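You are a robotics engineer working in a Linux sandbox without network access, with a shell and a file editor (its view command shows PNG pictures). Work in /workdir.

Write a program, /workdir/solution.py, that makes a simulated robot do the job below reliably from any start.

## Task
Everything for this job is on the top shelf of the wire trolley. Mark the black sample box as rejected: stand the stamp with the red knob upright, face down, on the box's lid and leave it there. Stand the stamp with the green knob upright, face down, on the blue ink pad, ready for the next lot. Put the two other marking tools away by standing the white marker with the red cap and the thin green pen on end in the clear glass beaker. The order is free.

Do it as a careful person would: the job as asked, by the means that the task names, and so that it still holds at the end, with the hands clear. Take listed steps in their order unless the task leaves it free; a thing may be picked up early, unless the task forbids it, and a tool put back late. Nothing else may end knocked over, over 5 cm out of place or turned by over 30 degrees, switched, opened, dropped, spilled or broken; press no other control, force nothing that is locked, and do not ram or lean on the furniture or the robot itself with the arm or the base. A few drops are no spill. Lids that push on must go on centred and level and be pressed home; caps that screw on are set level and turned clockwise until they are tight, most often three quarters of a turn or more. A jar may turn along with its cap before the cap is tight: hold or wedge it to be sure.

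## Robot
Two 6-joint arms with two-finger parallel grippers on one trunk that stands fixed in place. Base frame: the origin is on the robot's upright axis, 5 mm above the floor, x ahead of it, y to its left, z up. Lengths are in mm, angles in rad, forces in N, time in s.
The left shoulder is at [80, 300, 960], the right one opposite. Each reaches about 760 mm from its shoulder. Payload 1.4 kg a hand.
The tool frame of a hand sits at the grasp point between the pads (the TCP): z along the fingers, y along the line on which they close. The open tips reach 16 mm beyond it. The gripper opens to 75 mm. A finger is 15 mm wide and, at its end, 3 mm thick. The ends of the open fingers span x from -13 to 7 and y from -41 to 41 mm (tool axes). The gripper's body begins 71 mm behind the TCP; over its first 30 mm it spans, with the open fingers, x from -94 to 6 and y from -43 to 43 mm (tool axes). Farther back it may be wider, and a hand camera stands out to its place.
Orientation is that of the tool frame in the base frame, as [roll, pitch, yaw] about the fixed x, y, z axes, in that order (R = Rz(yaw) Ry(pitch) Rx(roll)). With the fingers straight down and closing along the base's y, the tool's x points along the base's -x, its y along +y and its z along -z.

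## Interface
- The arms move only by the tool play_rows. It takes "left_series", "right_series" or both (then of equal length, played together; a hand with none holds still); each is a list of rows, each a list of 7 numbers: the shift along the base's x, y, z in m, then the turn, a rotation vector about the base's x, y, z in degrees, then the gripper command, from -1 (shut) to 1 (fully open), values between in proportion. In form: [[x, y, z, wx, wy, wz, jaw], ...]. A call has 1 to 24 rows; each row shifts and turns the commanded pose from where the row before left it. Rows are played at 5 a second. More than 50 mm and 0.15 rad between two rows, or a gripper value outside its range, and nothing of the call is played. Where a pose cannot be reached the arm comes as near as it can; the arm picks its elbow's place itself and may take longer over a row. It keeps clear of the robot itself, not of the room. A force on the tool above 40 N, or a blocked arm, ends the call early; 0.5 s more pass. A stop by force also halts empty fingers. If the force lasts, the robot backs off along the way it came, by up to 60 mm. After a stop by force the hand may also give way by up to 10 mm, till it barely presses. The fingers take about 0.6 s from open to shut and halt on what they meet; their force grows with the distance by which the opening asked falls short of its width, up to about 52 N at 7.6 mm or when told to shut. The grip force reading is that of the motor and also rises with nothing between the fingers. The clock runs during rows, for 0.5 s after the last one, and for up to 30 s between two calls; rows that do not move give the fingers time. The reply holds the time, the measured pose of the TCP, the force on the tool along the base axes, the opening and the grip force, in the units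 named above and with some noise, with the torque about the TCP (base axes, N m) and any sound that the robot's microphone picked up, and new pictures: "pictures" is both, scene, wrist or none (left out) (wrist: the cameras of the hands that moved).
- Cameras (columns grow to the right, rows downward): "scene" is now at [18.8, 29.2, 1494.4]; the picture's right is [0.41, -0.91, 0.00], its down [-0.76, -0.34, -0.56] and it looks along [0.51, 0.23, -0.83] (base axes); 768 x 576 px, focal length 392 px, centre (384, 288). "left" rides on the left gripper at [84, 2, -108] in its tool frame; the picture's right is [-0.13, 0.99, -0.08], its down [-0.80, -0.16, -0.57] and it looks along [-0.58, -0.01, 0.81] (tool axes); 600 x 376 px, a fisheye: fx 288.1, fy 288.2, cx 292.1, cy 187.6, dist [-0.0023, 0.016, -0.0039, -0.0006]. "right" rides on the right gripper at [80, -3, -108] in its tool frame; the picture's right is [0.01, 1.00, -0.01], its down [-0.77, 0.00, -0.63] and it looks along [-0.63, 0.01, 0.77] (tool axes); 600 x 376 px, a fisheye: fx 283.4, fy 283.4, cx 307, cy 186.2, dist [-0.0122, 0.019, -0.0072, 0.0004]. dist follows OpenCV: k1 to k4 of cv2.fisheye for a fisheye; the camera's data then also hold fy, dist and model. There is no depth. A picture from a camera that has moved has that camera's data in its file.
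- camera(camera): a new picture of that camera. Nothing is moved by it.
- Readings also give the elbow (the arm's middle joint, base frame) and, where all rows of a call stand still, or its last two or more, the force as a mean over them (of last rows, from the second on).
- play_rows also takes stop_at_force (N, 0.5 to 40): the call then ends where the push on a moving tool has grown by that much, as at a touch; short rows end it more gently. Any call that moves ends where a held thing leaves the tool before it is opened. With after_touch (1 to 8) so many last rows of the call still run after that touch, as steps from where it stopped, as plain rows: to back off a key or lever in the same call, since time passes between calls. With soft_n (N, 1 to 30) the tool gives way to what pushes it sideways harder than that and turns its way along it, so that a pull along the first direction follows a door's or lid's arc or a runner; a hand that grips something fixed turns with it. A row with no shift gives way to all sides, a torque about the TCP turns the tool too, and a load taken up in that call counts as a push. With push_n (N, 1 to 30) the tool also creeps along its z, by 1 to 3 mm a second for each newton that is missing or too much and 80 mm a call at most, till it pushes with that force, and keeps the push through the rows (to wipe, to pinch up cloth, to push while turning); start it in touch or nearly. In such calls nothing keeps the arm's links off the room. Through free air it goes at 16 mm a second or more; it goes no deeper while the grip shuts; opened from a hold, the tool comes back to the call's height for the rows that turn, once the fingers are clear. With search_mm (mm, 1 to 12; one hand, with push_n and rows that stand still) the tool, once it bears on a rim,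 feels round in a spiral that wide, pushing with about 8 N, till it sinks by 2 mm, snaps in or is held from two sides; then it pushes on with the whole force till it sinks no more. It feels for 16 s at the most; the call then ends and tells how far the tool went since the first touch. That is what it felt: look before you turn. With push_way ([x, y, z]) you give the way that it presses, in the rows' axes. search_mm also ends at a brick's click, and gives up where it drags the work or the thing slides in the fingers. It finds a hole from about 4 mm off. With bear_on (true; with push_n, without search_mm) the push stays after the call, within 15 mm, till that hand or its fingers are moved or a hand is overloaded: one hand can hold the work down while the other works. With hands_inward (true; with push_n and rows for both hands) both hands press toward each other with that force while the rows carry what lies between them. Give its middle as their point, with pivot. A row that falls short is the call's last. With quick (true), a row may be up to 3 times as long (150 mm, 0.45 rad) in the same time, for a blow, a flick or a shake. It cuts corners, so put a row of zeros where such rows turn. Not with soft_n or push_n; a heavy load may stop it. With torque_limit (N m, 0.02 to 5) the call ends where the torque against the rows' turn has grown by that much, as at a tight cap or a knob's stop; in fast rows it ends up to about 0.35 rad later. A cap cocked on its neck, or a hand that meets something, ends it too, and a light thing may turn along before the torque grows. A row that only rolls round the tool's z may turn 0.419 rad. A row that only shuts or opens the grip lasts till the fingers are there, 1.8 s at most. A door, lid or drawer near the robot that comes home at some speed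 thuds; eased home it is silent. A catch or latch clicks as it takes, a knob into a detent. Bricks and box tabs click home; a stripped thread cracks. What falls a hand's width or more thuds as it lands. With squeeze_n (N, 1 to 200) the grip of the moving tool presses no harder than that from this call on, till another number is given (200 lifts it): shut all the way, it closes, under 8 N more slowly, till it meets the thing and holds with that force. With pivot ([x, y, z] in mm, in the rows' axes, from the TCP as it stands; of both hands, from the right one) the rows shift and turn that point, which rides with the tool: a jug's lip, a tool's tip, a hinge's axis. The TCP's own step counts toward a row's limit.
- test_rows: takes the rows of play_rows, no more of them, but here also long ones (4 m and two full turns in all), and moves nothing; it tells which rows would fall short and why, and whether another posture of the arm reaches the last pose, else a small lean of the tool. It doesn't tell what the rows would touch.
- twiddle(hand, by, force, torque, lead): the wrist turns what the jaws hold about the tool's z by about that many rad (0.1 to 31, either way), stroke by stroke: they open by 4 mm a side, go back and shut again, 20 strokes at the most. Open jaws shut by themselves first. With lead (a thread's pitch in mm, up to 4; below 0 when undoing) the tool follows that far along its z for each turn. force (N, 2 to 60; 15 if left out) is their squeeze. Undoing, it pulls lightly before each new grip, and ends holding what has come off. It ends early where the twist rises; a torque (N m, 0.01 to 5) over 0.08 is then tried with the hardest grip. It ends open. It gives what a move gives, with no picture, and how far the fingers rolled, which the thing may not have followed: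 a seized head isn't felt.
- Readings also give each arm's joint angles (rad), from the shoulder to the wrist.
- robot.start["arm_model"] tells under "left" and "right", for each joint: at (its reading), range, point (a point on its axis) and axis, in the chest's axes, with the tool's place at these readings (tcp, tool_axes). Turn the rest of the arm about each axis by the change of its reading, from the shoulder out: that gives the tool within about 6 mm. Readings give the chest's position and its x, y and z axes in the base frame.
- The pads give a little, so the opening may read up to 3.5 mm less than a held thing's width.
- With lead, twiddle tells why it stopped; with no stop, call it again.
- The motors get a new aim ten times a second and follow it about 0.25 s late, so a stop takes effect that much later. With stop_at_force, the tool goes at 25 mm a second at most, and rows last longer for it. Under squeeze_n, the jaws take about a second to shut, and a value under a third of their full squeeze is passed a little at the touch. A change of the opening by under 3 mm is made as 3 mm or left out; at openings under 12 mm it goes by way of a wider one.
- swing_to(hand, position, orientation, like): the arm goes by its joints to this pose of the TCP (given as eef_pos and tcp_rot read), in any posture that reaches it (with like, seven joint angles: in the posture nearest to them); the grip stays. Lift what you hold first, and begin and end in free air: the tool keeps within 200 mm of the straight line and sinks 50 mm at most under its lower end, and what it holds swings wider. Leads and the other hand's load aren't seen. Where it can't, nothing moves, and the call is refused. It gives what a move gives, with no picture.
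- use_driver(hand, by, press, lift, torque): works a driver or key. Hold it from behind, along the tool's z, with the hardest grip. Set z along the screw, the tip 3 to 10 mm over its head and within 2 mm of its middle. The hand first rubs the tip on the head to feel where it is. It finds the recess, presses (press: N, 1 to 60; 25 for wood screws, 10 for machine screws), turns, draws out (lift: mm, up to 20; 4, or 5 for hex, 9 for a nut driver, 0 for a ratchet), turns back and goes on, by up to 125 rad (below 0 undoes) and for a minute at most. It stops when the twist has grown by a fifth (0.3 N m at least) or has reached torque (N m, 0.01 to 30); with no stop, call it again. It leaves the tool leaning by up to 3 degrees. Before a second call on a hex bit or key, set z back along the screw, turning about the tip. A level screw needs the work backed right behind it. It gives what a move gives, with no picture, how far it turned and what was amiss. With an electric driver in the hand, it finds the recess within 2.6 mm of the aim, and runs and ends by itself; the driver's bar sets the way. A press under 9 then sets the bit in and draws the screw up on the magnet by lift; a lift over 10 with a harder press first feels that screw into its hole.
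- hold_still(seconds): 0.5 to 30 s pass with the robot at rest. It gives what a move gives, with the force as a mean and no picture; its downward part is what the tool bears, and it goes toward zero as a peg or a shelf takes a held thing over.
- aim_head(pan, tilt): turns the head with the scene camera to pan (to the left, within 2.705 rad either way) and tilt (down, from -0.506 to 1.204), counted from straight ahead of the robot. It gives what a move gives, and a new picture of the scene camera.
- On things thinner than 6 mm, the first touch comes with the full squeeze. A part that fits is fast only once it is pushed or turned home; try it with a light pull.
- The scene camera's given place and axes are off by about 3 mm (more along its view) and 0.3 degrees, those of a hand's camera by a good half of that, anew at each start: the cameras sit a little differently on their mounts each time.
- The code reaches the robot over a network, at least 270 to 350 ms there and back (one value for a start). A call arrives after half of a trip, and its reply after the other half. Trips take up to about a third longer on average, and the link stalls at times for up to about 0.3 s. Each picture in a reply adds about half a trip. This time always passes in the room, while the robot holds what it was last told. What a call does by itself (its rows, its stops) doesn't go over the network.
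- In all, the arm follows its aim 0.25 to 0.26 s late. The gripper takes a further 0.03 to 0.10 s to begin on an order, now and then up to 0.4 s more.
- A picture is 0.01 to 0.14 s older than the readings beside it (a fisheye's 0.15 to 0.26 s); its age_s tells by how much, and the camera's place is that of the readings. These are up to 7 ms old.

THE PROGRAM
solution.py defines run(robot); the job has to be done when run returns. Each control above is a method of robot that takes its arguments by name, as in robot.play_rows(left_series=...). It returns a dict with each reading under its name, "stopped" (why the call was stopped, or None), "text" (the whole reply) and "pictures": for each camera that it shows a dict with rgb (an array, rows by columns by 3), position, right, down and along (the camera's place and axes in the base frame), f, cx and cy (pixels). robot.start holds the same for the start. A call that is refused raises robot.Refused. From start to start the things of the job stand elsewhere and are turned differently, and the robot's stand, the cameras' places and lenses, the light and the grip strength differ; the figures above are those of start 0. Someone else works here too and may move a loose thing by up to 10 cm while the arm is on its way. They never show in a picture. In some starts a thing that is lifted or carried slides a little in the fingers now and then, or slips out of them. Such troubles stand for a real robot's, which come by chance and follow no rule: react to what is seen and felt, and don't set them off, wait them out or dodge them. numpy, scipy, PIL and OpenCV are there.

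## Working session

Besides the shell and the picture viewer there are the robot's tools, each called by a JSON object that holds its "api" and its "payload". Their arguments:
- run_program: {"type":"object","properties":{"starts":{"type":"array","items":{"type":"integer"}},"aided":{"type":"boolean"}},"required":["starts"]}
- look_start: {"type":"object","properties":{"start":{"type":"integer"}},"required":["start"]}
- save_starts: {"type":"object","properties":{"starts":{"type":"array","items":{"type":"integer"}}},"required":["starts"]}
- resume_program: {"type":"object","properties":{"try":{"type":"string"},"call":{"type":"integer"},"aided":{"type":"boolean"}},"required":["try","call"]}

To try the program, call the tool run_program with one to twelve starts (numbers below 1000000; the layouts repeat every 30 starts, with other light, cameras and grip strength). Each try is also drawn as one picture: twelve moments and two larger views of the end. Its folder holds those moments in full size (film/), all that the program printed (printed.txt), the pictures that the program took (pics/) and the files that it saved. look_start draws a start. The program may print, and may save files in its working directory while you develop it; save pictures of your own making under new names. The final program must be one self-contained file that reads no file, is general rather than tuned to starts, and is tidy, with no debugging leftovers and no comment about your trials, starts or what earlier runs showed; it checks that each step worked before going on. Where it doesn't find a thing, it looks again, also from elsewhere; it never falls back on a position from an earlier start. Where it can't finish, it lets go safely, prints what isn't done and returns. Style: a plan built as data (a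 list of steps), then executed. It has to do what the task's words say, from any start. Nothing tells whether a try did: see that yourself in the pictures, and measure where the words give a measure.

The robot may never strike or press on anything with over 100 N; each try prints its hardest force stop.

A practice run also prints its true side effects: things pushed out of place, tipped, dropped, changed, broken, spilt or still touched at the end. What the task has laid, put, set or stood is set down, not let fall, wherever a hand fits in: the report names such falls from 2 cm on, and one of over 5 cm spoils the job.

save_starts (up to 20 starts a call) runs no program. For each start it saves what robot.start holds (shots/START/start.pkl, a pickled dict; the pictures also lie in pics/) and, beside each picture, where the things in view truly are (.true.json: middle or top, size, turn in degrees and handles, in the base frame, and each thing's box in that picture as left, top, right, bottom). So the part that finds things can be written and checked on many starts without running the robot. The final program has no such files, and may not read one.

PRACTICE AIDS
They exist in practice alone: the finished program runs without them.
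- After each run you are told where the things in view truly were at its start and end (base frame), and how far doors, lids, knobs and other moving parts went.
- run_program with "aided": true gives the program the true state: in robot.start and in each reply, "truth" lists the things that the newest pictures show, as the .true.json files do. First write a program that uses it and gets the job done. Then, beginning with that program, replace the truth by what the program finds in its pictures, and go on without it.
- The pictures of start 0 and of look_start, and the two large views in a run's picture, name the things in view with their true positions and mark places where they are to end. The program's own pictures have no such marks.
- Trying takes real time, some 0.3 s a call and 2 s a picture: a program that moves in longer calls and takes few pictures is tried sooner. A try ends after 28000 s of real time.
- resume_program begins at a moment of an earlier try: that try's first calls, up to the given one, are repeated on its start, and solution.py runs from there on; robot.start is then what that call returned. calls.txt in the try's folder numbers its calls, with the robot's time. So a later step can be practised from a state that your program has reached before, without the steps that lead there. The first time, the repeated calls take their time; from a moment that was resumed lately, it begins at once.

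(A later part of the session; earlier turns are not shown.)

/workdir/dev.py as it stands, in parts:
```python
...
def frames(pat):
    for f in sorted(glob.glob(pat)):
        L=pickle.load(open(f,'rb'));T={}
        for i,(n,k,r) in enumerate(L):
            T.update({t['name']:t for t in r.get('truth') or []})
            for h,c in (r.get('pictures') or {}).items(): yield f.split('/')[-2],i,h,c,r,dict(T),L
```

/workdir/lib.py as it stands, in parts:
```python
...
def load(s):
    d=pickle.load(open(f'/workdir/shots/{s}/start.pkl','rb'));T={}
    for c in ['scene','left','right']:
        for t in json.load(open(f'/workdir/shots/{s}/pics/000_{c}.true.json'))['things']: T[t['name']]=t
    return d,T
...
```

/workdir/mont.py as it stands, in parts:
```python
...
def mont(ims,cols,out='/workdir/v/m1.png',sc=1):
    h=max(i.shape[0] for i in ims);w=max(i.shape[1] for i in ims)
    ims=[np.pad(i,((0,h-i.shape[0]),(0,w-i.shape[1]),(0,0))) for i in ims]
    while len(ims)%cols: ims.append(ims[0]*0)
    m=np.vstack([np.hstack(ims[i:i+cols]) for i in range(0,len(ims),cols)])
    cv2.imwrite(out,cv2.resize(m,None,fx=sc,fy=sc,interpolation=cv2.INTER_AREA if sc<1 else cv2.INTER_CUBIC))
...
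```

```bash
cd /workdir && cat src/c_vision.py src/d_find.py
```

```text
# ---------------------------------------------------------------- pictures

def colour_maps(rgb):
    """How much each pixel looks like each colour (0 to about 1), whatever the light and cast."""
    image = cv2.GaussianBlur(rgb.astype(np.float32), (0, 0), 0.6) + 1
    grey = image.mean(2)
    usual = np.percentile(grey, 65)
    plain = (grey > 0.7 * usual) & (image.max(2) < 245)
    image /= np.median(image[plain] / grey[plain][:, None], 0)
    hue = cv2.cvtColor(image / 255, cv2.COLOR_RGB2HSV)[..., 0]
    hue = (hue + 90) % 360 - 90
    vivid = np.ptp(image, axis=2) / (image.max(2) + 0.13 * usual)

    def hues(low, high, soft):
        return ramp(hue, low - soft, low) * ramp(hue, high + soft, high)

    redder = ramp(hue - 22 * vivid, 10, 2)
    return {
        "red": hues(-18, 40, 14) * redder * ramp(vivid, 0.15, 0.55),
        "wood": hues(0, 50, 12) * (1 - redder) * ramp(vivid, 0.12, 0.42),
        "pink": hues(-38, -8, 14) * ramp(vivid, 0.1, 0.28) * ramp(vivid, 0.58, 0.46),
        "green": hues(108, 160, 22) * ramp(vivid, 0.07, 0.32),
        "blue": hues(215, 250, 20) * ramp(vivid, 0.13, 0.42),
        "white": ramp(grey / usual, 0.85, 1.6) * ramp(vivid, 0.4, 0.1),
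        "black": ramp(grey / usual, 0.85, 0.4) * ramp(vivid, 0.35, 0.12),
        "shade": np.log(rgb.astype(np.float32).mean(2) / usual + 0.15),
    }


class Picture:
    def __init__(self, data):
        axes = Rotation.from_matrix(np.array([data["right"], data["down"], data["along"]]).T)
        self.pose = make_pose(axes.as_matrix(), data["position"])
        self.focal = np.array([data["f"], data.get("fy", data["f"])])
        self.centre = np.array([data["cx"], data["cy"]]) - 0.5
        self.fisheye = data.get("dist")
        self.size = np.array(data["rgb"].shape[1::-1])
        self.maps = colour_maps(data["rgb"])
        self.screens = []    # (pose, part) of whatever of the robot is in view

    def project(self, points):
        seen = (points - self.pose[:3, 3]) @ self.pose[:3, :3]
        if self.fisheye is None:
            return seen[..., :2] / np.maximum(seen[..., 2:], 1) * self.focal + self.centre
        off_axis = length(seen[..., :2]) + 1e-9
        angle = np.minimum(np.arctan2(off_axis, seen[..., 2]), 1.6)
        radius = angle * np.polyval([*self.fisheye[::-1], 1], angle ** 2)
        return seen[..., :2] * (radius / off_axis)[..., None] * self.focal + self.centre

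    def covers(self, pixels, margin=4):
        inside = np.all((pixels > margin) & (pixels < self.size - 1 - margin), -1)
        if self.fisheye is None:
            return inside
        return inside & (length((pixels - self.centre) / self.focal) < 1.02)

    def sample(self, name, pixels):
        return ndimage.map_coordinates(self.maps[name], [pixels[..., 1], pixels[..., 0]], order=1)

    def shows(self, points, things=()):
        """Which of the points are in the picture with nothing in front of them."""
        clear = self.covers(self.project(points))
        solids = [(thing.sized(), part) for thing in things for part in thing.shape.parts]
        for pose, part in self.screens + solids:
            faces = part.faces @ inverse(pose)
            at_point = points @ faces[:, :3].T + faces[:, 3] + 0.4
            rate = self.pose[:3, 3] @ faces[:, :3].T + faces[:, 3] + 0.4 - at_point + 1e-9
            crossing = -at_point / rate
            enters = np.where(rate < 0, crossing, 0).max(1).clip(0)
            leaves = np.where(rate > 0, crossing, 1).min(1).clip(None, 1)
            clear &= enters >= leaves
        return clear


def outline(part, eye, spacing):
    """Points along a part's outline as seen from eye, and the outward direction at each."""
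    sight = unit(part.corners.mean(0) - eye)
    across = unit(np.cross(sight, [0.48, 0.64, 0.6]))
    rays = part.corners - eye
    flat = rays @ np.array([across, np.cross(sight, across)]).T / (rays @ sight)[:, None]
    order = cv2.convexHull((1000 * flat).astype(np.float32), returnPoints=False)[:, 0]
    order = np.r_[order, order[0]]
    loop = part.corners[order]
    way = np.r_[0, np.cumsum(length(np.diff(flat[order], axis=0)))] * length(rays.mean(0))
    count = int(np.clip(way[-1] / spacing, 8, 200 / spacing))
    marks = (np.arange(count) + 0.5) * way[-1] / count
    points = np.stack([np.interp(marks, way, loop[:, i]) for i in range(3)], -1)
    along = np.diff(loop, axis=0)[np.searchsorted(way, marks) - 1]
    return points, unit(np.cross(along, points - eye))


@dataclass
class Edges:
    """The visible outline points of a thing, and how far off the picture shows each."""
    points: np.ndarray
    slopes: np.ndarray    # pixels across the outline for each mm that a point moves
    misses: np.ndarray    # pixels
    weights: np.ndarray
    vivid: np.ndarray     # which belong to a coloured part, not a black or white one


def find_edges(picture, thing, others, reach):
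    pose = thing.sized()
    eye = (inverse(pose) @ picture.pose)[:3, 3]
    parts = [part for part in thing.shape.parts if part.colour]
    outlines = [outline(part, eye, 3.5) for part in parts]
    colours = np.concatenate([[part.colour] * len(line[0]) for part, line in zip(parts, outlines)])
    points = place(pose, np.concatenate([line[0] for line in outlines]))
    outward = np.concatenate([line[1] for line in outlines]) @ thing.pose[:3, :3].T
    shown = picture.shows(points, {thing, *others})
    points, outward, colours = points[shown], outward[shown], colours[shown]
    pixels = picture.project(points)
    jacobian = np.stack([picture.project(points + axis) - pixels for axis in np.eye(3)], -1)
    along = np.einsum("nij,nj->ni", jacobian, np.cross(outward, unit(points - picture.pose[:3, 3])))
    normals = unit(along[:, ::-1] * [-1, 1])
    offsets = np.arange(-reach - 1.5, reach + 1.6, 0.5)
    probes = pixels[:, None] + normals[:, None] * offsets[:, None]
    profile = np.zeros(probes.shape[:2])
    for colour in set(colours):
        profile[colours == colour] = picture.sample(colour, probes[colours == colour])
    drop = profile[:, :-4] - profile[:, 4:]
    best = np.argmax(drop[:, 1:-1] * (1 - 0.4 * (offsets[3:-3] / reach) ** 2), 1)
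    before, peak, after = (drop[np.arange(len(best)), best + i] for i in range(3))
    fine = np.clip((after - before) / (2 * np.maximum(2 * peak - before - after, 1e-3)), -1, 1)
    return Edges(points, np.einsum("ni,nij->nj", normals, jacobian), offsets[3:-3][best] + 0.5 * fine,
                 ramp(peak, 0.1, 0.4), ~np.isin(colours, ["black", "white"]))


def agreement(pictures, thing, others):
    """How well a thing's visible outline lies on edges (0 to 1), and how many points tell so."""
    edges = [find_edges(picture, thing, others, 2) for picture in pictures]
    hits = np.concatenate([ramp(np.abs(e.misses), 2.2, 1.2) * ramp(e.weights, 0, 0.6) for e in edges])
    vivid = np.concatenate([e.vivid for e in edges])
    say = np.where(vivid, 1, 0.3)
    return hits @ say / (say.sum() + 2 * len(pictures)), vivid.sum() / len(pictures)


def fit(pictures, freedom, others=(), camera=None, reaches=(5, 3, 2, 2)):
    """Moves things, and the camera of a single picture, until the outlines lie on the edges.

    freedom gives for each thing the covariance of its shift, turn and stretch. camera is
    (pivot, covariance of a step about that pivot). Returns the camera's new covariance.
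    """
    things = list(freedom)
    spread = block_diag(*freedom.values(), camera[1] if camera else np.zeros((6, 6)))
    prior = inverse(spread + 1e-7 * np.eye(len(spread)))
    if camera:
        pivot = shift(*camera[0])
        mount = inverse(pivot) @ pictures[0].pose
    total = np.zeros(len(spread))
    for reach in reaches:
        rows, misses, weights = [], [], []
        for picture, (i, thing) in product(pictures, enumerate(things)):
            edges = find_edges(picture, thing, [*things, *others], reach)
            lever, axes = edges.points - thing.position, thing.pose[:3, :3]
            block = np.zeros((len(lever), len(spread)))
            block[:, 9 * i:9 * i + 9] = np.c_[edges.slopes, np.cross(lever, edges.slopes),
                                              (edges.slopes @ axes) * (lever @ axes)]
            if camera:
                block[:, -6:] = -np.c_[edges.slopes, np.cross(edges.points - pivot[:3, 3], edges.slopes)]
            rows.append(block), misses.append(edges.misses), weights.append(edges.weights)
        rows, misses, weights = map(np.concatenate, (rows, misses, weights))
        step = np.zeros(len(spread))
        for scale in (reach, reach / 2, 0.8, 0.8):
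            trust = 0.6 * weights / (1 + ((misses - rows @ step) / scale) ** 2)
            normal = rows.T @ (rows * trust[:, None]) + prior
            step = np.linalg.solve(normal, rows.T @ (trust * misses) - prior @ total)
        total += step
        for thing, change in zip(things, step[:-6].reshape(-1, 9)):
            thing.pose, thing.stretch = nudged(thing.pose, change), thing.stretch + change[6:]
        if camera:
            pivot = nudged(pivot, step[-6:])
            pictures[0].pose = pivot @ mount
    return inverse(normal)[-6:, -6:]


def probes_of(thing, eye, depth):
    """For each coloured part: its colour, and points just inside and just outside its outline."""
    pose = thing.sized()
    for part in thing.shape.parts:
        if part.colour:
            points, outward = outline(part, place(inverse(pose), eye)[0], 9)
            yield part.colour, place(pose, points - depth * outward), place(pose, points + depth * outward)


def contrast(picture, colour, inside, outside):
    return picture.sample(colour, picture.project(inside)) - picture.sample(colour, picture.project(outside))


# ---------------------------------------------------------------- finding things

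def floor_grid(centre, half_x, half_y, step, z):
    x, y = np.meshgrid(np.arange(-half_x, half_x, step), np.arange(-half_y, half_y, step), indexing="ij")
    return np.stack([x + centre[0], y + centre[1], np.full(x.shape, float(z))], -1)


def moved_by(image, offset):
    """The image as it reads at that offset (rows, columns) from each pixel."""
    matrix = np.array([[1, 0, -offset[1]], [0, 1, -offset[0]]], float)
    return cv2.warpAffine(image, matrix, image.shape[::-1], borderMode=cv2.BORDER_REPLICATE)


def rim_votes(picture, grid, things):
    """For each grid point: the evidence for a beaker's rim round it, and the share of it in view.

    The rim shows as a thin, mostly dark line. Lines that run on straight are wires and don't count.
    """
    step = grid[1, 0, 0] - grid[0, 0, 0]
    pixels = picture.project(grid)
    top = picture.sample("shade", pixels)
    coarse = grid[::4, ::4]
    shown = picture.shows(coarse.reshape(-1, 3), things).reshape(coarse.shape[:2])
    shown = cv2.resize(ndimage.binary_erosion(shown).astype(np.float32), top.shape[::-1])
    pixel_size = length(grid.mean((0, 1)) - picture.pose[:3, 3]) / picture.focal[0]
    gap = max(2.2, 1.5 * pixel_size) / step
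    votes, in_view = np.zeros_like(top), np.zeros_like(top)
    angles = np.arange(30) * np.pi / 30
    for angle in angles:
        out = np.array([np.cos(angle), np.sin(angle)])
        along = out[::-1] * [-1, 1] / step
        left, right = moved_by(top, gap * out) - top, moved_by(top, -gap * out) - top
        line = np.maximum(ramp(np.minimum(left, right), 0, 0.16), 0.6 * ramp(np.minimum(-left, -right), 0, 0.2))
        line = np.sqrt(line * np.maximum(moved_by(line, 4 * along), moved_by(line, -4 * along)))
        wire = np.sqrt(moved_by(line, 20 * along) * moved_by(line, -20 * along))
        line = (line - wire - 0.5 * cv2.blur(line - wire, (25, 25))) * shown
        for side in (-1, 1):
            votes += moved_by(line, side * RIM_RADIUS / step * out)
            in_view += moved_by(shown, side * RIM_RADIUS / step * out)
    return votes / (2 * len(angles)), in_view / (2 * len(angles))


def find_rim(pictures, centre, half_x, half_y, things):
    """The likeliest place of the beaker's foot, its votes, and those of the best rival place."""
    grid = floor_grid(centre, half_x + 45, half_y + 45, 1.25, centre[2] + RIM_HEIGHT)
    votes, in_view = np.sum([rim_votes(picture, grid, things) for picture in pictures], 0)
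    votes = (votes / np.sqrt(np.maximum(in_view, 0.5) * len(pictures)))[32:-32, 32:-32]
    grid = grid[32:-32, 32:-32]
    best = grid[np.unravel_index(votes.argmax(), votes.shape)]
    return best - UP * RIM_HEIGHT, votes.max(), votes[length(grid - best) > 14].max()


def find_shelf(pictures, near):
    """The pose of the middle of the top shelf, from its rails and cross wires."""
    def evidence(frame):
        step = 2.0
        grid = floor_grid((0, 0), 420, 620, step, 0)
        pixels = [picture.project(place(frame, grid)) for picture in pictures]
        top = np.mean([picture.sample("shade", at) for picture, at in zip(pictures, pixels)], 0)
        total = 0
        for way, lines in (((1, 0), (-1, 1)), ((0, 1), (-1, -1 / 3, 1 / 3, 1))):
            way = np.array(way)
            smooth = cv2.blur(top, tuple(1 + 14 * way))
            line = np.minimum(moved_by(smooth, 3 * way), moved_by(smooth, -3 * way)) - smooth
            line = cv2.blur(ramp(line, 0, 0.3), tuple(1 + way * int(2 * SHELF_HALF[::-1] @ way / step)))
            total = total + sum(moved_by(line, share * way * SHELF_HALF / step) for share in lines)
        return total.max(), frame @ shift(*grid[np.unravel_index(total.argmax(), total.shape)])

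    def best(frames):
        return max(map(evidence, frames), key=lambda result: result[0])[1]

    eye = pictures[0].pose[:3, 3]
    frame = best(shift(*near) @ turn("z", np.arange(-20, 20.1, 1)))
    sight = (frame[:3, 3] - eye) / (frame[2, 3] - eye[2])
    return best([shift(*(sight * rise)) @ frame @ turn("z", yaw)
                 for rise, yaw in product(range(-20, 21, 4), (-0.5, 0, 0.5))])


def best_turn(picture, thing, rest, anchors):
    """The pose, turned about the upright through one of the anchors, that matches the picture best."""
    middle = anchors.mean(0)
    offsets = (anchors - middle)[:, None]
    best = (-np.inf, None)
    for yaw in np.arange(0, 360, 12 if 0 < thing.shape.grip_at < 100 else 5):
        trial = Thing(thing.name, thing.shape, shift(*middle) @ turn("z", yaw) @ rest)
        scores = [contrast(picture, colour, inside + offsets, outside + offsets).mean(1)
                  for colour, inside, outside in probes_of(trial, picture.pose[:3, 3], 4)]
        scores = np.mean(np.sqrt(np.clip(scores, 0.01, None)), 0)
        if scores.max() > best[0]:
            best = (scores.max(), shift(*offsets[scores.argmax(), 0]) @ trial.pose)
    return best


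def guesses_on(picture, thing, grid, allowed):
    """Scored poses of a thing at rest on a level grid: one for each patch of its colour and each rest."""
    key = thing.shape.parts[0]
    for rest in thing.shape.rests:
        spot = place(rest, key.corners.mean(0))[0]
        pixels = picture.project(grid + UP * spot[2])
        colour = ndimage.uniform_filter(picture.sample(key.colour, pixels), 3) * allowed
        patches, count = ndimage.label(colour > 0.22)
        sizes = np.bincount(patches.ravel(), colour.ravel())[1:]
        for index in np.argsort(-sizes)[:5]:
            anchors = grid[patches == index + 1]
            if len(anchors) >= 5:
                yield best_turn(picture, thing, shift(-spot[0], -spot[1]) @ rest, anchors[::1 + len(anchors) // 250])
```

```bash
cd /workdir; cat dev.py; cat lib.py; cat exp_head.py; cat mont.py
```

```text
import glob,pickle,sys,os
import numpy as np,cv2
from mont import mont
src=''.join(open(f).read() for f in sorted(glob.glob('/workdir/src/[a-y]_*.py')))
open('/workdir/sol.py','w').write(src)
from sol import *
import sol
SH={'reject stamp':stamp_shape('red'),'pass stamp':stamp_shape('green'),'marker pen':MARKER,'pen':PEN,'ink pad':PAD,'sample box':BOX,'lab beaker':BEAKER,'filled resin mould':MOULD}
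def true_things(T):
    out={}
    for n,t in T.items():
        if n not in SH: continue
        s=SH[n];c=np.array(t['centre']);th=Thing(n,s)
        if s in (MARKER,PEN): th.pose=shift(*c)@turn('z',t['yaw'])@turn('y',90)@shift(z=-s.height/2)
        else: th.pose=shift(c[0],c[1],t['foot_top_z'][0])@turn('z',t['yaw'])
        if s is BEAKER: th.pose=th.pose@shift(2,0,0)
        if s is BOX: th.stretch=np.array(t['size'])/[112,160,55]
        out[n]=th
    return out
def draw(pic,rgb,things,sc=1,col=(0,255,255)):
    im=cv2.resize((255*(rgb[...,::-1]/255.)**.75).astype('uint8'),None,fx=sc,fy=sc,interpolation=cv2.INTER_CUBIC)
    for t in things:
        if t.pose is None: continue
        if t.shape.parts: P=find_edges(pic,t,[a for a in things if a.pose is not None],2).points
        else: a=np.arange(24)*np.pi/12;P=place(t.pose,np.c_[35*np.cos(a),35*np.sin(a),94+0*a])
        for u in (pic.project(P)+.5)*sc-.5:
            if abs(u).max()<5000: cv2.circle(im,(int(u[0]*16),int(u[1]*16)),10,col,-1,cv2.LINE_AA,4)
    return im
def frames(pat):
    for f in sorted(glob.glob(pat)):
        L=pickle.load(open(f,'rb'));T={}
        for i,(n,k,r) in enumerate(L):
            T.update({t['name']:t for t in r.get('truth') or []})
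            for h,c in (r.get('pictures') or {}).items(): yield f.split('/')[-2],i,h,c,r,dict(T),L
import json,pickle,numpy as np,cv2
from scipy.spatial.transform import Rotation as Rot
def load(s):
    d=pickle.load(open(f'/workdir/shots/{s}/start.pkl','rb'));T={}
    for c in ['scene','left','right']:
        for t in json.load(open(f'/workdir/shots/{s}/pics/000_{c}.true.json'))['things']: T[t['name']]=t
    return d,T
def tframe(T):
    v=np.array(T['sample box']['centre'][:2])-T['lab beaker']['centre'][:2]
    a=np.arctan2(v[1],v[0])-np.arctan2(299,-130)
    R=Rot.from_euler('z',a).as_matrix(); o=np.array(T['ink pad']['centre'])-[0,0,7]
    return R,o
def rod(a,t):
    K=np.array([[0,-a[2],a[1]],[a[2],0,-a[0]],[-a[1],a[0],0]])
    return np.eye(3)+np.sin(t)*K+(1-np.cos(t))*K@K
J=[0,1,3,4,5,6]
class Kin:
    def __init__(s,m,chest):
        s.at=np.array(m['at'])[J]; s.rng=np.array(m['range'])[J]; s.pt=np.array(m['point'])[J]+chest
        s.ax=np.array(m['axis'])[J]; s.ax/=np.linalg.norm(s.ax,axis=1)[:,None]
        s.tcp=np.array(m['tcp'])+chest; s.R=np.array(m['tool_axes']).T
    def fk(s,q,full=False):
        R=np.eye(3);t=np.zeros(3);P=[];A=[]
        for i in range(6):
            P.append(R@s.pt[i]+t);A.append(R@s.ax[i])
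            r=rod(s.ax[i],q[i]-s.at[i]); t=t+R@(s.pt[i]-r@s.pt[i]); R=R@r
        if full: return R@s.tcp+t,R@s.R,np.array(P),np.array(A)
        return R@s.tcp+t,R@s.R
    def ik(s,p,R,q=None,it=40):
        q=(s.at if q is None else q).copy()
        for _ in range(it):
            p0,R0,P,A=s.fk(q,True)
            e=np.r_[p-p0,200*Rot.from_matrix(R@R0.T).as_rotvec()]
            if np.linalg.norm(e)<0.3: break
            Jm=np.vstack([np.cross(A,p0-P).T,200*A.T])
            dq=np.linalg.solve(Jm.T@Jm+100*np.eye(6),Jm.T@e)
            dq*=min(1,0.4/np.abs(dq).max())
            q=np.clip(q+dq,s.rng[:,0],s.rng[:,1])
        return q,np.linalg.norm(e)
def camR(c): return np.array([c['right'],c['down'],c['along']]).T
def proj_c(c,X):
    X=np.asarray(X,float)
    if 'dist' in c:
        r=np.hypot(X[...,0],X[...,1])+1e-9; th=np.arctan2(r,X[...,2]);k=c['dist'];t2=th*th
        d=th*(1+t2*(k[0]+t2*(k[1]+t2*(k[2]+t2*k[3]))))/r
        return np.stack([c['f']*d*X[...,0]+c['cx'],c['fy']*d*X[...,1]+c['cy']],-1)
    return np.stack([c['f']*X[...,0]/X[...,2]+c['cx'],c['f']*X[...,1]/X[...,2]+c['cy']],-1)
def proj(c,X): return proj_c(c,(np.asarray(X,float)-c['position'])@camR(c))
def ray_c(c,uv):
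    uv=np.asarray(uv,float)
    x=(uv[...,0]-c['cx'])/c['f'];y=(uv[...,1]-c['cy'])/c.get('fy',c['f'])
    if 'dist' in c:
        d=np.hypot(x,y)+1e-9;th=d.copy();k=c['dist']
        for _ in range(8):
            t2=th*th;th=d/(1+t2*(k[0]+t2*(k[1]+t2*(k[2]+t2*k[3]))))
        return np.stack([np.sin(th)*x/d,np.sin(th)*y/d,np.cos(th)],-1)
    v=np.stack([x,y,np.ones_like(x)],-1);return v/np.linalg.norm(v,axis=-1,keepdims=True)
def ray(c,uv): return ray_c(c,uv)@camR(c).T
def tri(os,ds):
    A=sum(np.eye(3)-np.outer(d,d) for d in ds);b=sum((np.eye(3)-np.outer(d,d))@o for o,d in zip(os,ds))
    return np.linalg.solve(A,b)
import numpy as np, pickle
from scipy.spatial.transform import Rotation as Rot
R0=np.diag([-1.,1,-1])
def pose(yaw,tilt): return Rot.from_euler('z',yaw,degrees=True).as_matrix()@Rot.from_euler('y',-tilt,degrees=True).as_matrix()@R0
class X:
    def __init__(s,robot):
        s.r=robot; s.log=[('start',{},robot.start)]; s.last=robot.start
        s.p={h:np.array(robot.start[h+'_eef_pos']) for h in('left','right')}
        s.R={h:Rot.from_euler('xyz',robot.start[h+'_tcp_rot']).as_matrix() for h in('left','right')}
        s.j={'left':1,'right':1}
        t=robot.start['truth']; t=t['things'] if isinstance(t,dict) else t
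        s.T={a['name']:a for a in t}
    def call(s,n,**k):
        r=getattr(s.r,n)(**k); s.log.append((n,k,r)); s.last=r; return r
    def go(s,h,p=None,R=None,gap=None,step=40,hold=0,**k):
        p=s.p[h] if p is None else np.array(p,float); R=s.R[h] if R is None else R
        if gap is not None: s.j[h]=gap/37.5-1
        d=p-s.p[h]; w=Rot.from_matrix(R@s.R[h].T).as_rotvec()
        n=int(max(1,np.ceil(np.linalg.norm(d)/step),np.ceil(np.linalg.norm(w)/.12)))
        rows=[[*map(float,d/n/1000),*map(float,np.degrees(w/n)),s.j[h]]]*n+[[0]*6+[s.j[h]]]*hold
        r=s.call('play_rows',**{h+'_series':rows},**k); s.p[h]=p; s.R[h]=R
        Rm=Rot.from_euler('xyz',r[h+'_tcp_rot']).as_matrix()
        print(len(s.log)-1,h[0],r['t'],p.round(0),'err',(r[h+'_eef_pos']-p).round(1),Rot.from_matrix(Rm@R.T).as_rotvec(degrees=True).round(1),'F',r[h+'_force'],r[h+'_finger_gap'],r['stopped'])
        return r
    def save(s): pickle.dump(s.log,open('log.pkl','wb'))
def run(robot):
    x=X(robot)
    try: body(x)
    finally: x.save()
import sys,cv2,numpy as np,glob
def mont(ims,cols,out='/workdir/v/m1.png',sc=1):
    h=max(i.shape[0] for i in ims);w=max(i.shape[1] for i in ims)
    ims=[np.pad(i,((0,h-i.shape[0]),(0,w-i.shape[1]),(0,0))) for i in ims]
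    while len(ims)%cols: ims.append(ims[0]*0)
    m=np.vstack([np.hstack(ims[i:i+cols]) for i in range(0,len(ims),cols)])
    cv2.imwrite(out,cv2.resize(m,None,fx=sc,fy=sc,interpolation=cv2.INTER_AREA if sc<1 else cv2.INTER_CUBIC))
if __name__=='__main__':
    ims=[]
    for f in sys.argv[3:]:
        i=cv2.imread(f);cv2.putText(i,f.split('/')[-1][:-4],(4,16),0,.6,(0,255,255),2);ims.append(i)
    mont(ims,int(sys.argv[1]),sc=float(sys.argv[2]))
```

```bash
cd /workdir && cat t5.py t9.py; python3 - <<'E'
import pickle,numpy as np
d=pickle.load(open('shots/0/start.pkl','rb'))
for k,v in d.items():
    if k not in('pictures','text','truth'): print(k,v)
print({k:{a:b for a,b in v.items() if a!='rgb'} for k,v in d['pictures'].items()})
E
```

```text
from dev import *
res=[];ims=[]
for run,i,h,c,r,T,L in frames('runs/00[36]*/log.pkl'):
    if h=='scene': continue
    pic=Picture(c);th=[t for t in true_things(T).values() if t.shape.parts]
    tcp=np.array(r[h+'_eef_pos']);p0=pic.pose.copy()
    rng=np.random.default_rng(0);best=np.zeros(6)
    pr=[p for t in th for p in probes_of(t,pic.pose[:3,3],4)]
    for sc in (1,.4,.2):
        S=best+rng.normal(size=(800,6))*[7,7,7,.05,.05,.05]*sc;S[0]=best
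        Rm=Rotation.from_rotvec(S[:,3:]).as_matrix();f=lambda P:(P-tcp-S[:,None,:3])@Rm+tcp
        s=sum(contrast(pic,col,f(a),f(b)).sum(1) for col,a,b in pr);best=S[s.argmax()]
    pic.pose=nudged(shift(*tcp),best)@shift(*-tcp)@p0
    st,cov=fit([pic],{t:np.r_[.5,.5,.3,0,0,.01,[.01*(t.shape is BOX)]*3] for t in th},camera=(tcp,np.diag(np.r_[[20]*3,[.2]*3]**2)),reaches=(8,5,3,2,2))
    e=step_between(shift(*tcp),pic.pose@inverse(p0)@shift(*tcp))
    res.append((run,i,h,e,cov,r[h+'_joint angles'],pic.pose,{t.name:(t.pose,t.stretch) for t in th}))
    if run=='003_start0':
        if i in(0,4,7,11,13,15,16,18,20,21,23,24): print(run,i,h[0],e[:3].round(0),(e[3:]/DEG).round(1),(np.sqrt(np.diag(cov))/[1,1,1,DEG,DEG,DEG]).round(1))
        if i in(7,15,21,24): ims.append(draw(pic,c['rgb'],th,2)[:460,300:])
pickle.dump(res,open('errs.pkl','wb'));mont(ims,2)
from dev import *
import time
for run,i,h,c,r,T,L in frames('runs/006*/log.pkl'):
    if i!=3: continue
    pic=Picture(c);th=true_things(T);p=th['ink pad'];t=time.time()
    F=find_shelf([pic],np.r_[p.position[:2]+[-60,0],585])
    o=f"{run[4:]} {(inverse(p.pose)@F)[:3,3].round(0)} {heading((inverse(p.pose)@F)[:3,0]):.1f} {time.time()-t:.1f}s";t=time.time()
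    for n,a in th.items():
        if not a.shape.parts: continue
        g=floor_grid(F[:3,3],230,420,3,F[2,3]+14*(n=='reject stamp'));b=Thing(n,a.shape);res=[]
        for s,P in sorted(guesses_on(pic,b,g,1),key=lambda x:-x[0])[:3]:
            b=Thing(n,a.shape,P);fit([pic],{b:b.freedom((4,4,0),(0,0,6))},reaches=(2,2,2));res.append((agreement([pic],b,[])[0],s,length(b.middle-a.middle)))
        o+=f"\n   {n[:6]} "+' '.join('%.2f,%.2f,e%.0f'%x for x in res)
    print(o.replace('\n  ',' |'),f'{time.time()-t:.1f}s')
stopped None
t 0.0
left_eef_pos [386.5, 292.4, 892.8]
left_tcp_rot [-3.135, 0.005, 3.142]
left_force [0.9, 0.1, -0.6]
left_torque [-0.01, 0.0, -0.04]
left_finger_gap 75.0
left_gripper_force 0.0
left_joint angles [0.017, 0.415, 0.0, 1.67, 1.052, 1.564, 0.017]
left_elbow [186.0, 298.0, 1202.0]
right_eef_pos [270.6, -20.8, 908.5]
right_tcp_rot [3.131, -0.003, -3.138]
right_force [0.0, 0.0, -0.2]
right_torque [0.06, 0.0, 0.0]
right_finger_gap 75.0
right_gripper_force 0.0
right_joint angles [0.827, 0.428, 0.0, 1.588, 1.119, 1.56, 0.824]
right_elbow [148.0, -205.0, 1199.9]
chest position [0.0, -0.0, 959.9]
chest axes [[1.0, -0.0001, 0.0], [0.0001, 1.0, 0.0], [0.0, 0.0, 1.0]]
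head pan, tilt [0.424, 0.977]
arm_model {'left': {'at': [0.01693, 0.41504, 0.0, 1.67028, 1.05156, 1.56312, 0.01728], 'range': [[-2.58309, 3.01942], [-1.53589, 2.05949], [0.0, 0.0], [0.03491, 3.05433], [-1.53589, 1.53589], [0.03491, 3.10669], [-2.05949, 2.05949]], 'point': [[60.0, 300.0, -40.9], [80.0, 299.6, 0.0], [80.0, 299.6, 0.0], [186.4, 297.8, 241.6], [429.2, 293.7, 173.3], [469.1, 293.0, 99.5], [429.7, 293.4, 64.0]], 'axis': [[0.0, 0.0, -1.0], [0.017, 0.9999, 0.0], [0.0, 0.0, 0.0], [0.017, 0.9999, 0.0], [0.017, 0.9999, 0.0], [0.9998, -0.017, 0.0047], [-0.0046, 0.0078, 1.0]], 'slides': [False, False, False, False, False, False, False], 'tcp': [386.3, 292.4, -67.2], 'tool_axes': [[-1.0, -0.0003, -0.0046], [-0.0002, 1.0, -0.0078], [0.0046, -0.0078, -1.0]]}, 'right': {'at': [0.82746, 0.42795, 0.0, 1.58895, 1.11841, 1.56085, 0.8238], 'range': [[-2.58309, 3.01942], [-1.53589, 2.05949], [0.0, 0.0], [0.03491, 3.05433], [-1.53589, 1.53589], [0.03491, 3.10669], [-2.05949, 2.05949]], 'point': [[60.0, -300.0, -40.9], [73.5, -285.3, 0.0], [73.5, -285.3, 0.0], [147.7, -204.6, 240.2], [314.8, -22.8, 188.6], [341.8, 6.6, 114.8], [315.0, -22.1, 79.3]], 'axis': [[0.0, 0.0, 1.0], [-0.7362, 0.6768, 0.0], [0.0, 0.0, 0.0], [-0.7362, 0.6768, 0.0], [-0.7362, 0.6768, 0.0], [-0.6767, -0.7362, -0.0063], [-0.003, 0.0113, -0.9999]], 'slides': [False, False, False, False, False, False, False], 'tcp': [270.6, -20.8, -51.6], 'tool_axes': [[-1.0, -0.0037, 0.003], [-0.0037, 0.9999, 0.0113], [-0.003, 0.0113, -0.9999]]}}
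{'scene': {'position': array([  18.8,   29.2, 1494.4]), 'right': array([ 0.4115, -0.9114,  0.    ]), 'down': array([-0.7555, -0.3411, -0.5594]), 'along': array([ 0.5098,  0.2302, -0.8289]), 'f': 392.1, 'cx': 384.0, 'cy': 288.0, 'age_s': 0.033}, 'right': {'position': array([ 191.3,  -26.3, 1017.7]), 'right': array([-0.0118,  0.9997,  0.0223]), 'down': array([ 0.7754, -0.005 ,  0.6314]), 'along': array([ 0.6313,  0.0248, -0.7751]), 'f': 283.4, 'cx': 307.0, 'cy': 186.2, 'fy': 283.4, 'dist': array([-0.0122,  0.019 , -0.0072,  0.0004]), 'model': 'fisheye', 'age_s': 0.211}, 'left': {'position': array([ 302.3,  294.7, 1001.4]), 'right': array([0.1337, 0.9883, 0.0737]), 'down': array([ 0.7996, -0.1515,  0.5811]), 'along': array([ 0.5853, -0.0188, -0.8105]), 'f': 288.1, 'cx': 292.1, 'cy': 187.6, 'fy': 288.2, 'dist': array([-0.0023,  0.016 , -0.0039, -0.0006]), 'model': 'fisheye', 'age_s': 0.202}}
```

View /workdir/start0/pics/000_scene.png

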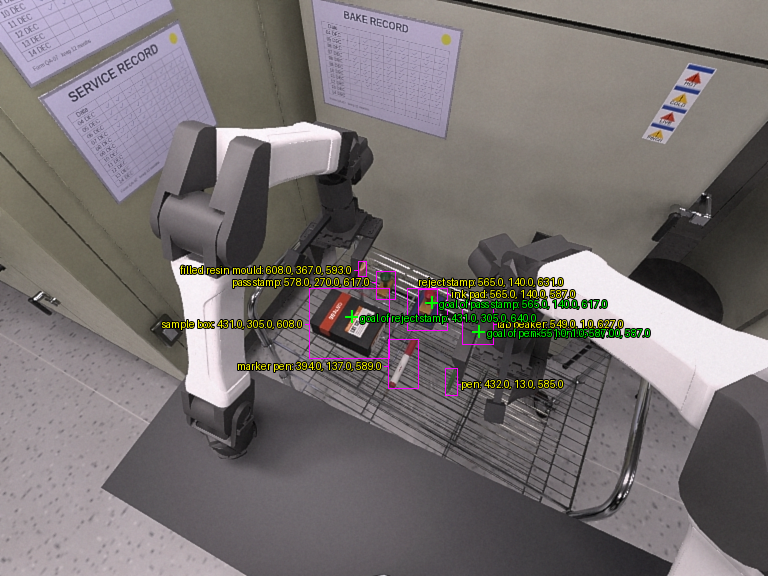

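```bash
cd /workdir && ls runs/006_start1/pics runs/003_start0/pics | head -80; python3 - <<'E'
from dev import *
ims=[]
for run,i,h,c,r,T,L in frames('runs/006_start1/log.pkl'):
    if i in (3,): ims.append(c['rgb'][130:506,84:684,::-1])
    if i in (4,6,9,12,15): ims.append(c['rgb'][...,::-1]); print(i,h,r[h+'_eef_pos'],r[h+'_tcp_rot'])
mont(ims,2)
E
```

```text
runs/003_start0/pics:
000_left.json
000_left.png
000_right.json
000_right.png
000_scene.json
000_scene.png
003_scene.json
003_scene.png
004_left.json
004_left.png
005_left.json
005_left.png
007_left.json
007_left.png
008_left.json
008_left.png
009_scene.json
009_scene.png
010_left.json
010_left.png
011_left.json
011_left.png
012_left.json
012_left.png
014_left.json
014_left.png
015_left.json
015_left.png
016_left.json
016_left.png
018_left.json
018_left.png
019_left.json
019_left.png
022_right.json
022_right.png
023_right.json
023_right.png
025_right.json
025_right.png
026_right.json
026_right.png
027_scene.json
027_scene.png
028_right.json
028_right.png
029_right.json
029_right.png
031_right.json
031_right.png
032_right.json
032_right.png
036_right.json
036_right.png
037_right.json
037_right.png
041_right.json
041_right.png
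042_right.json
042_right.png

runs/006_start1/pics:
000_left.json
000_left.png
000_right.json
000_right.png
000_scene.json
000_scene.png
003_scene.json
003_scene.png
004_left.json
004_left.png
005_left.json
005_left.png
008_left.json
008_left.png
009_left.json
009_left.png
011_left.json
4 left [541.8, 58.2, 801.9] [-3.131, 0.527, 2.688]
9 left [451.2, 10.3, 755.8] [-3.135, 0.012, 3.14]
12 right [518.9, -143.3, 841.3] [3.136, 0.182, -2.812]
15 right [476.4, -113.2, 752.4] [-3.14, 0.101, -3.135]
```

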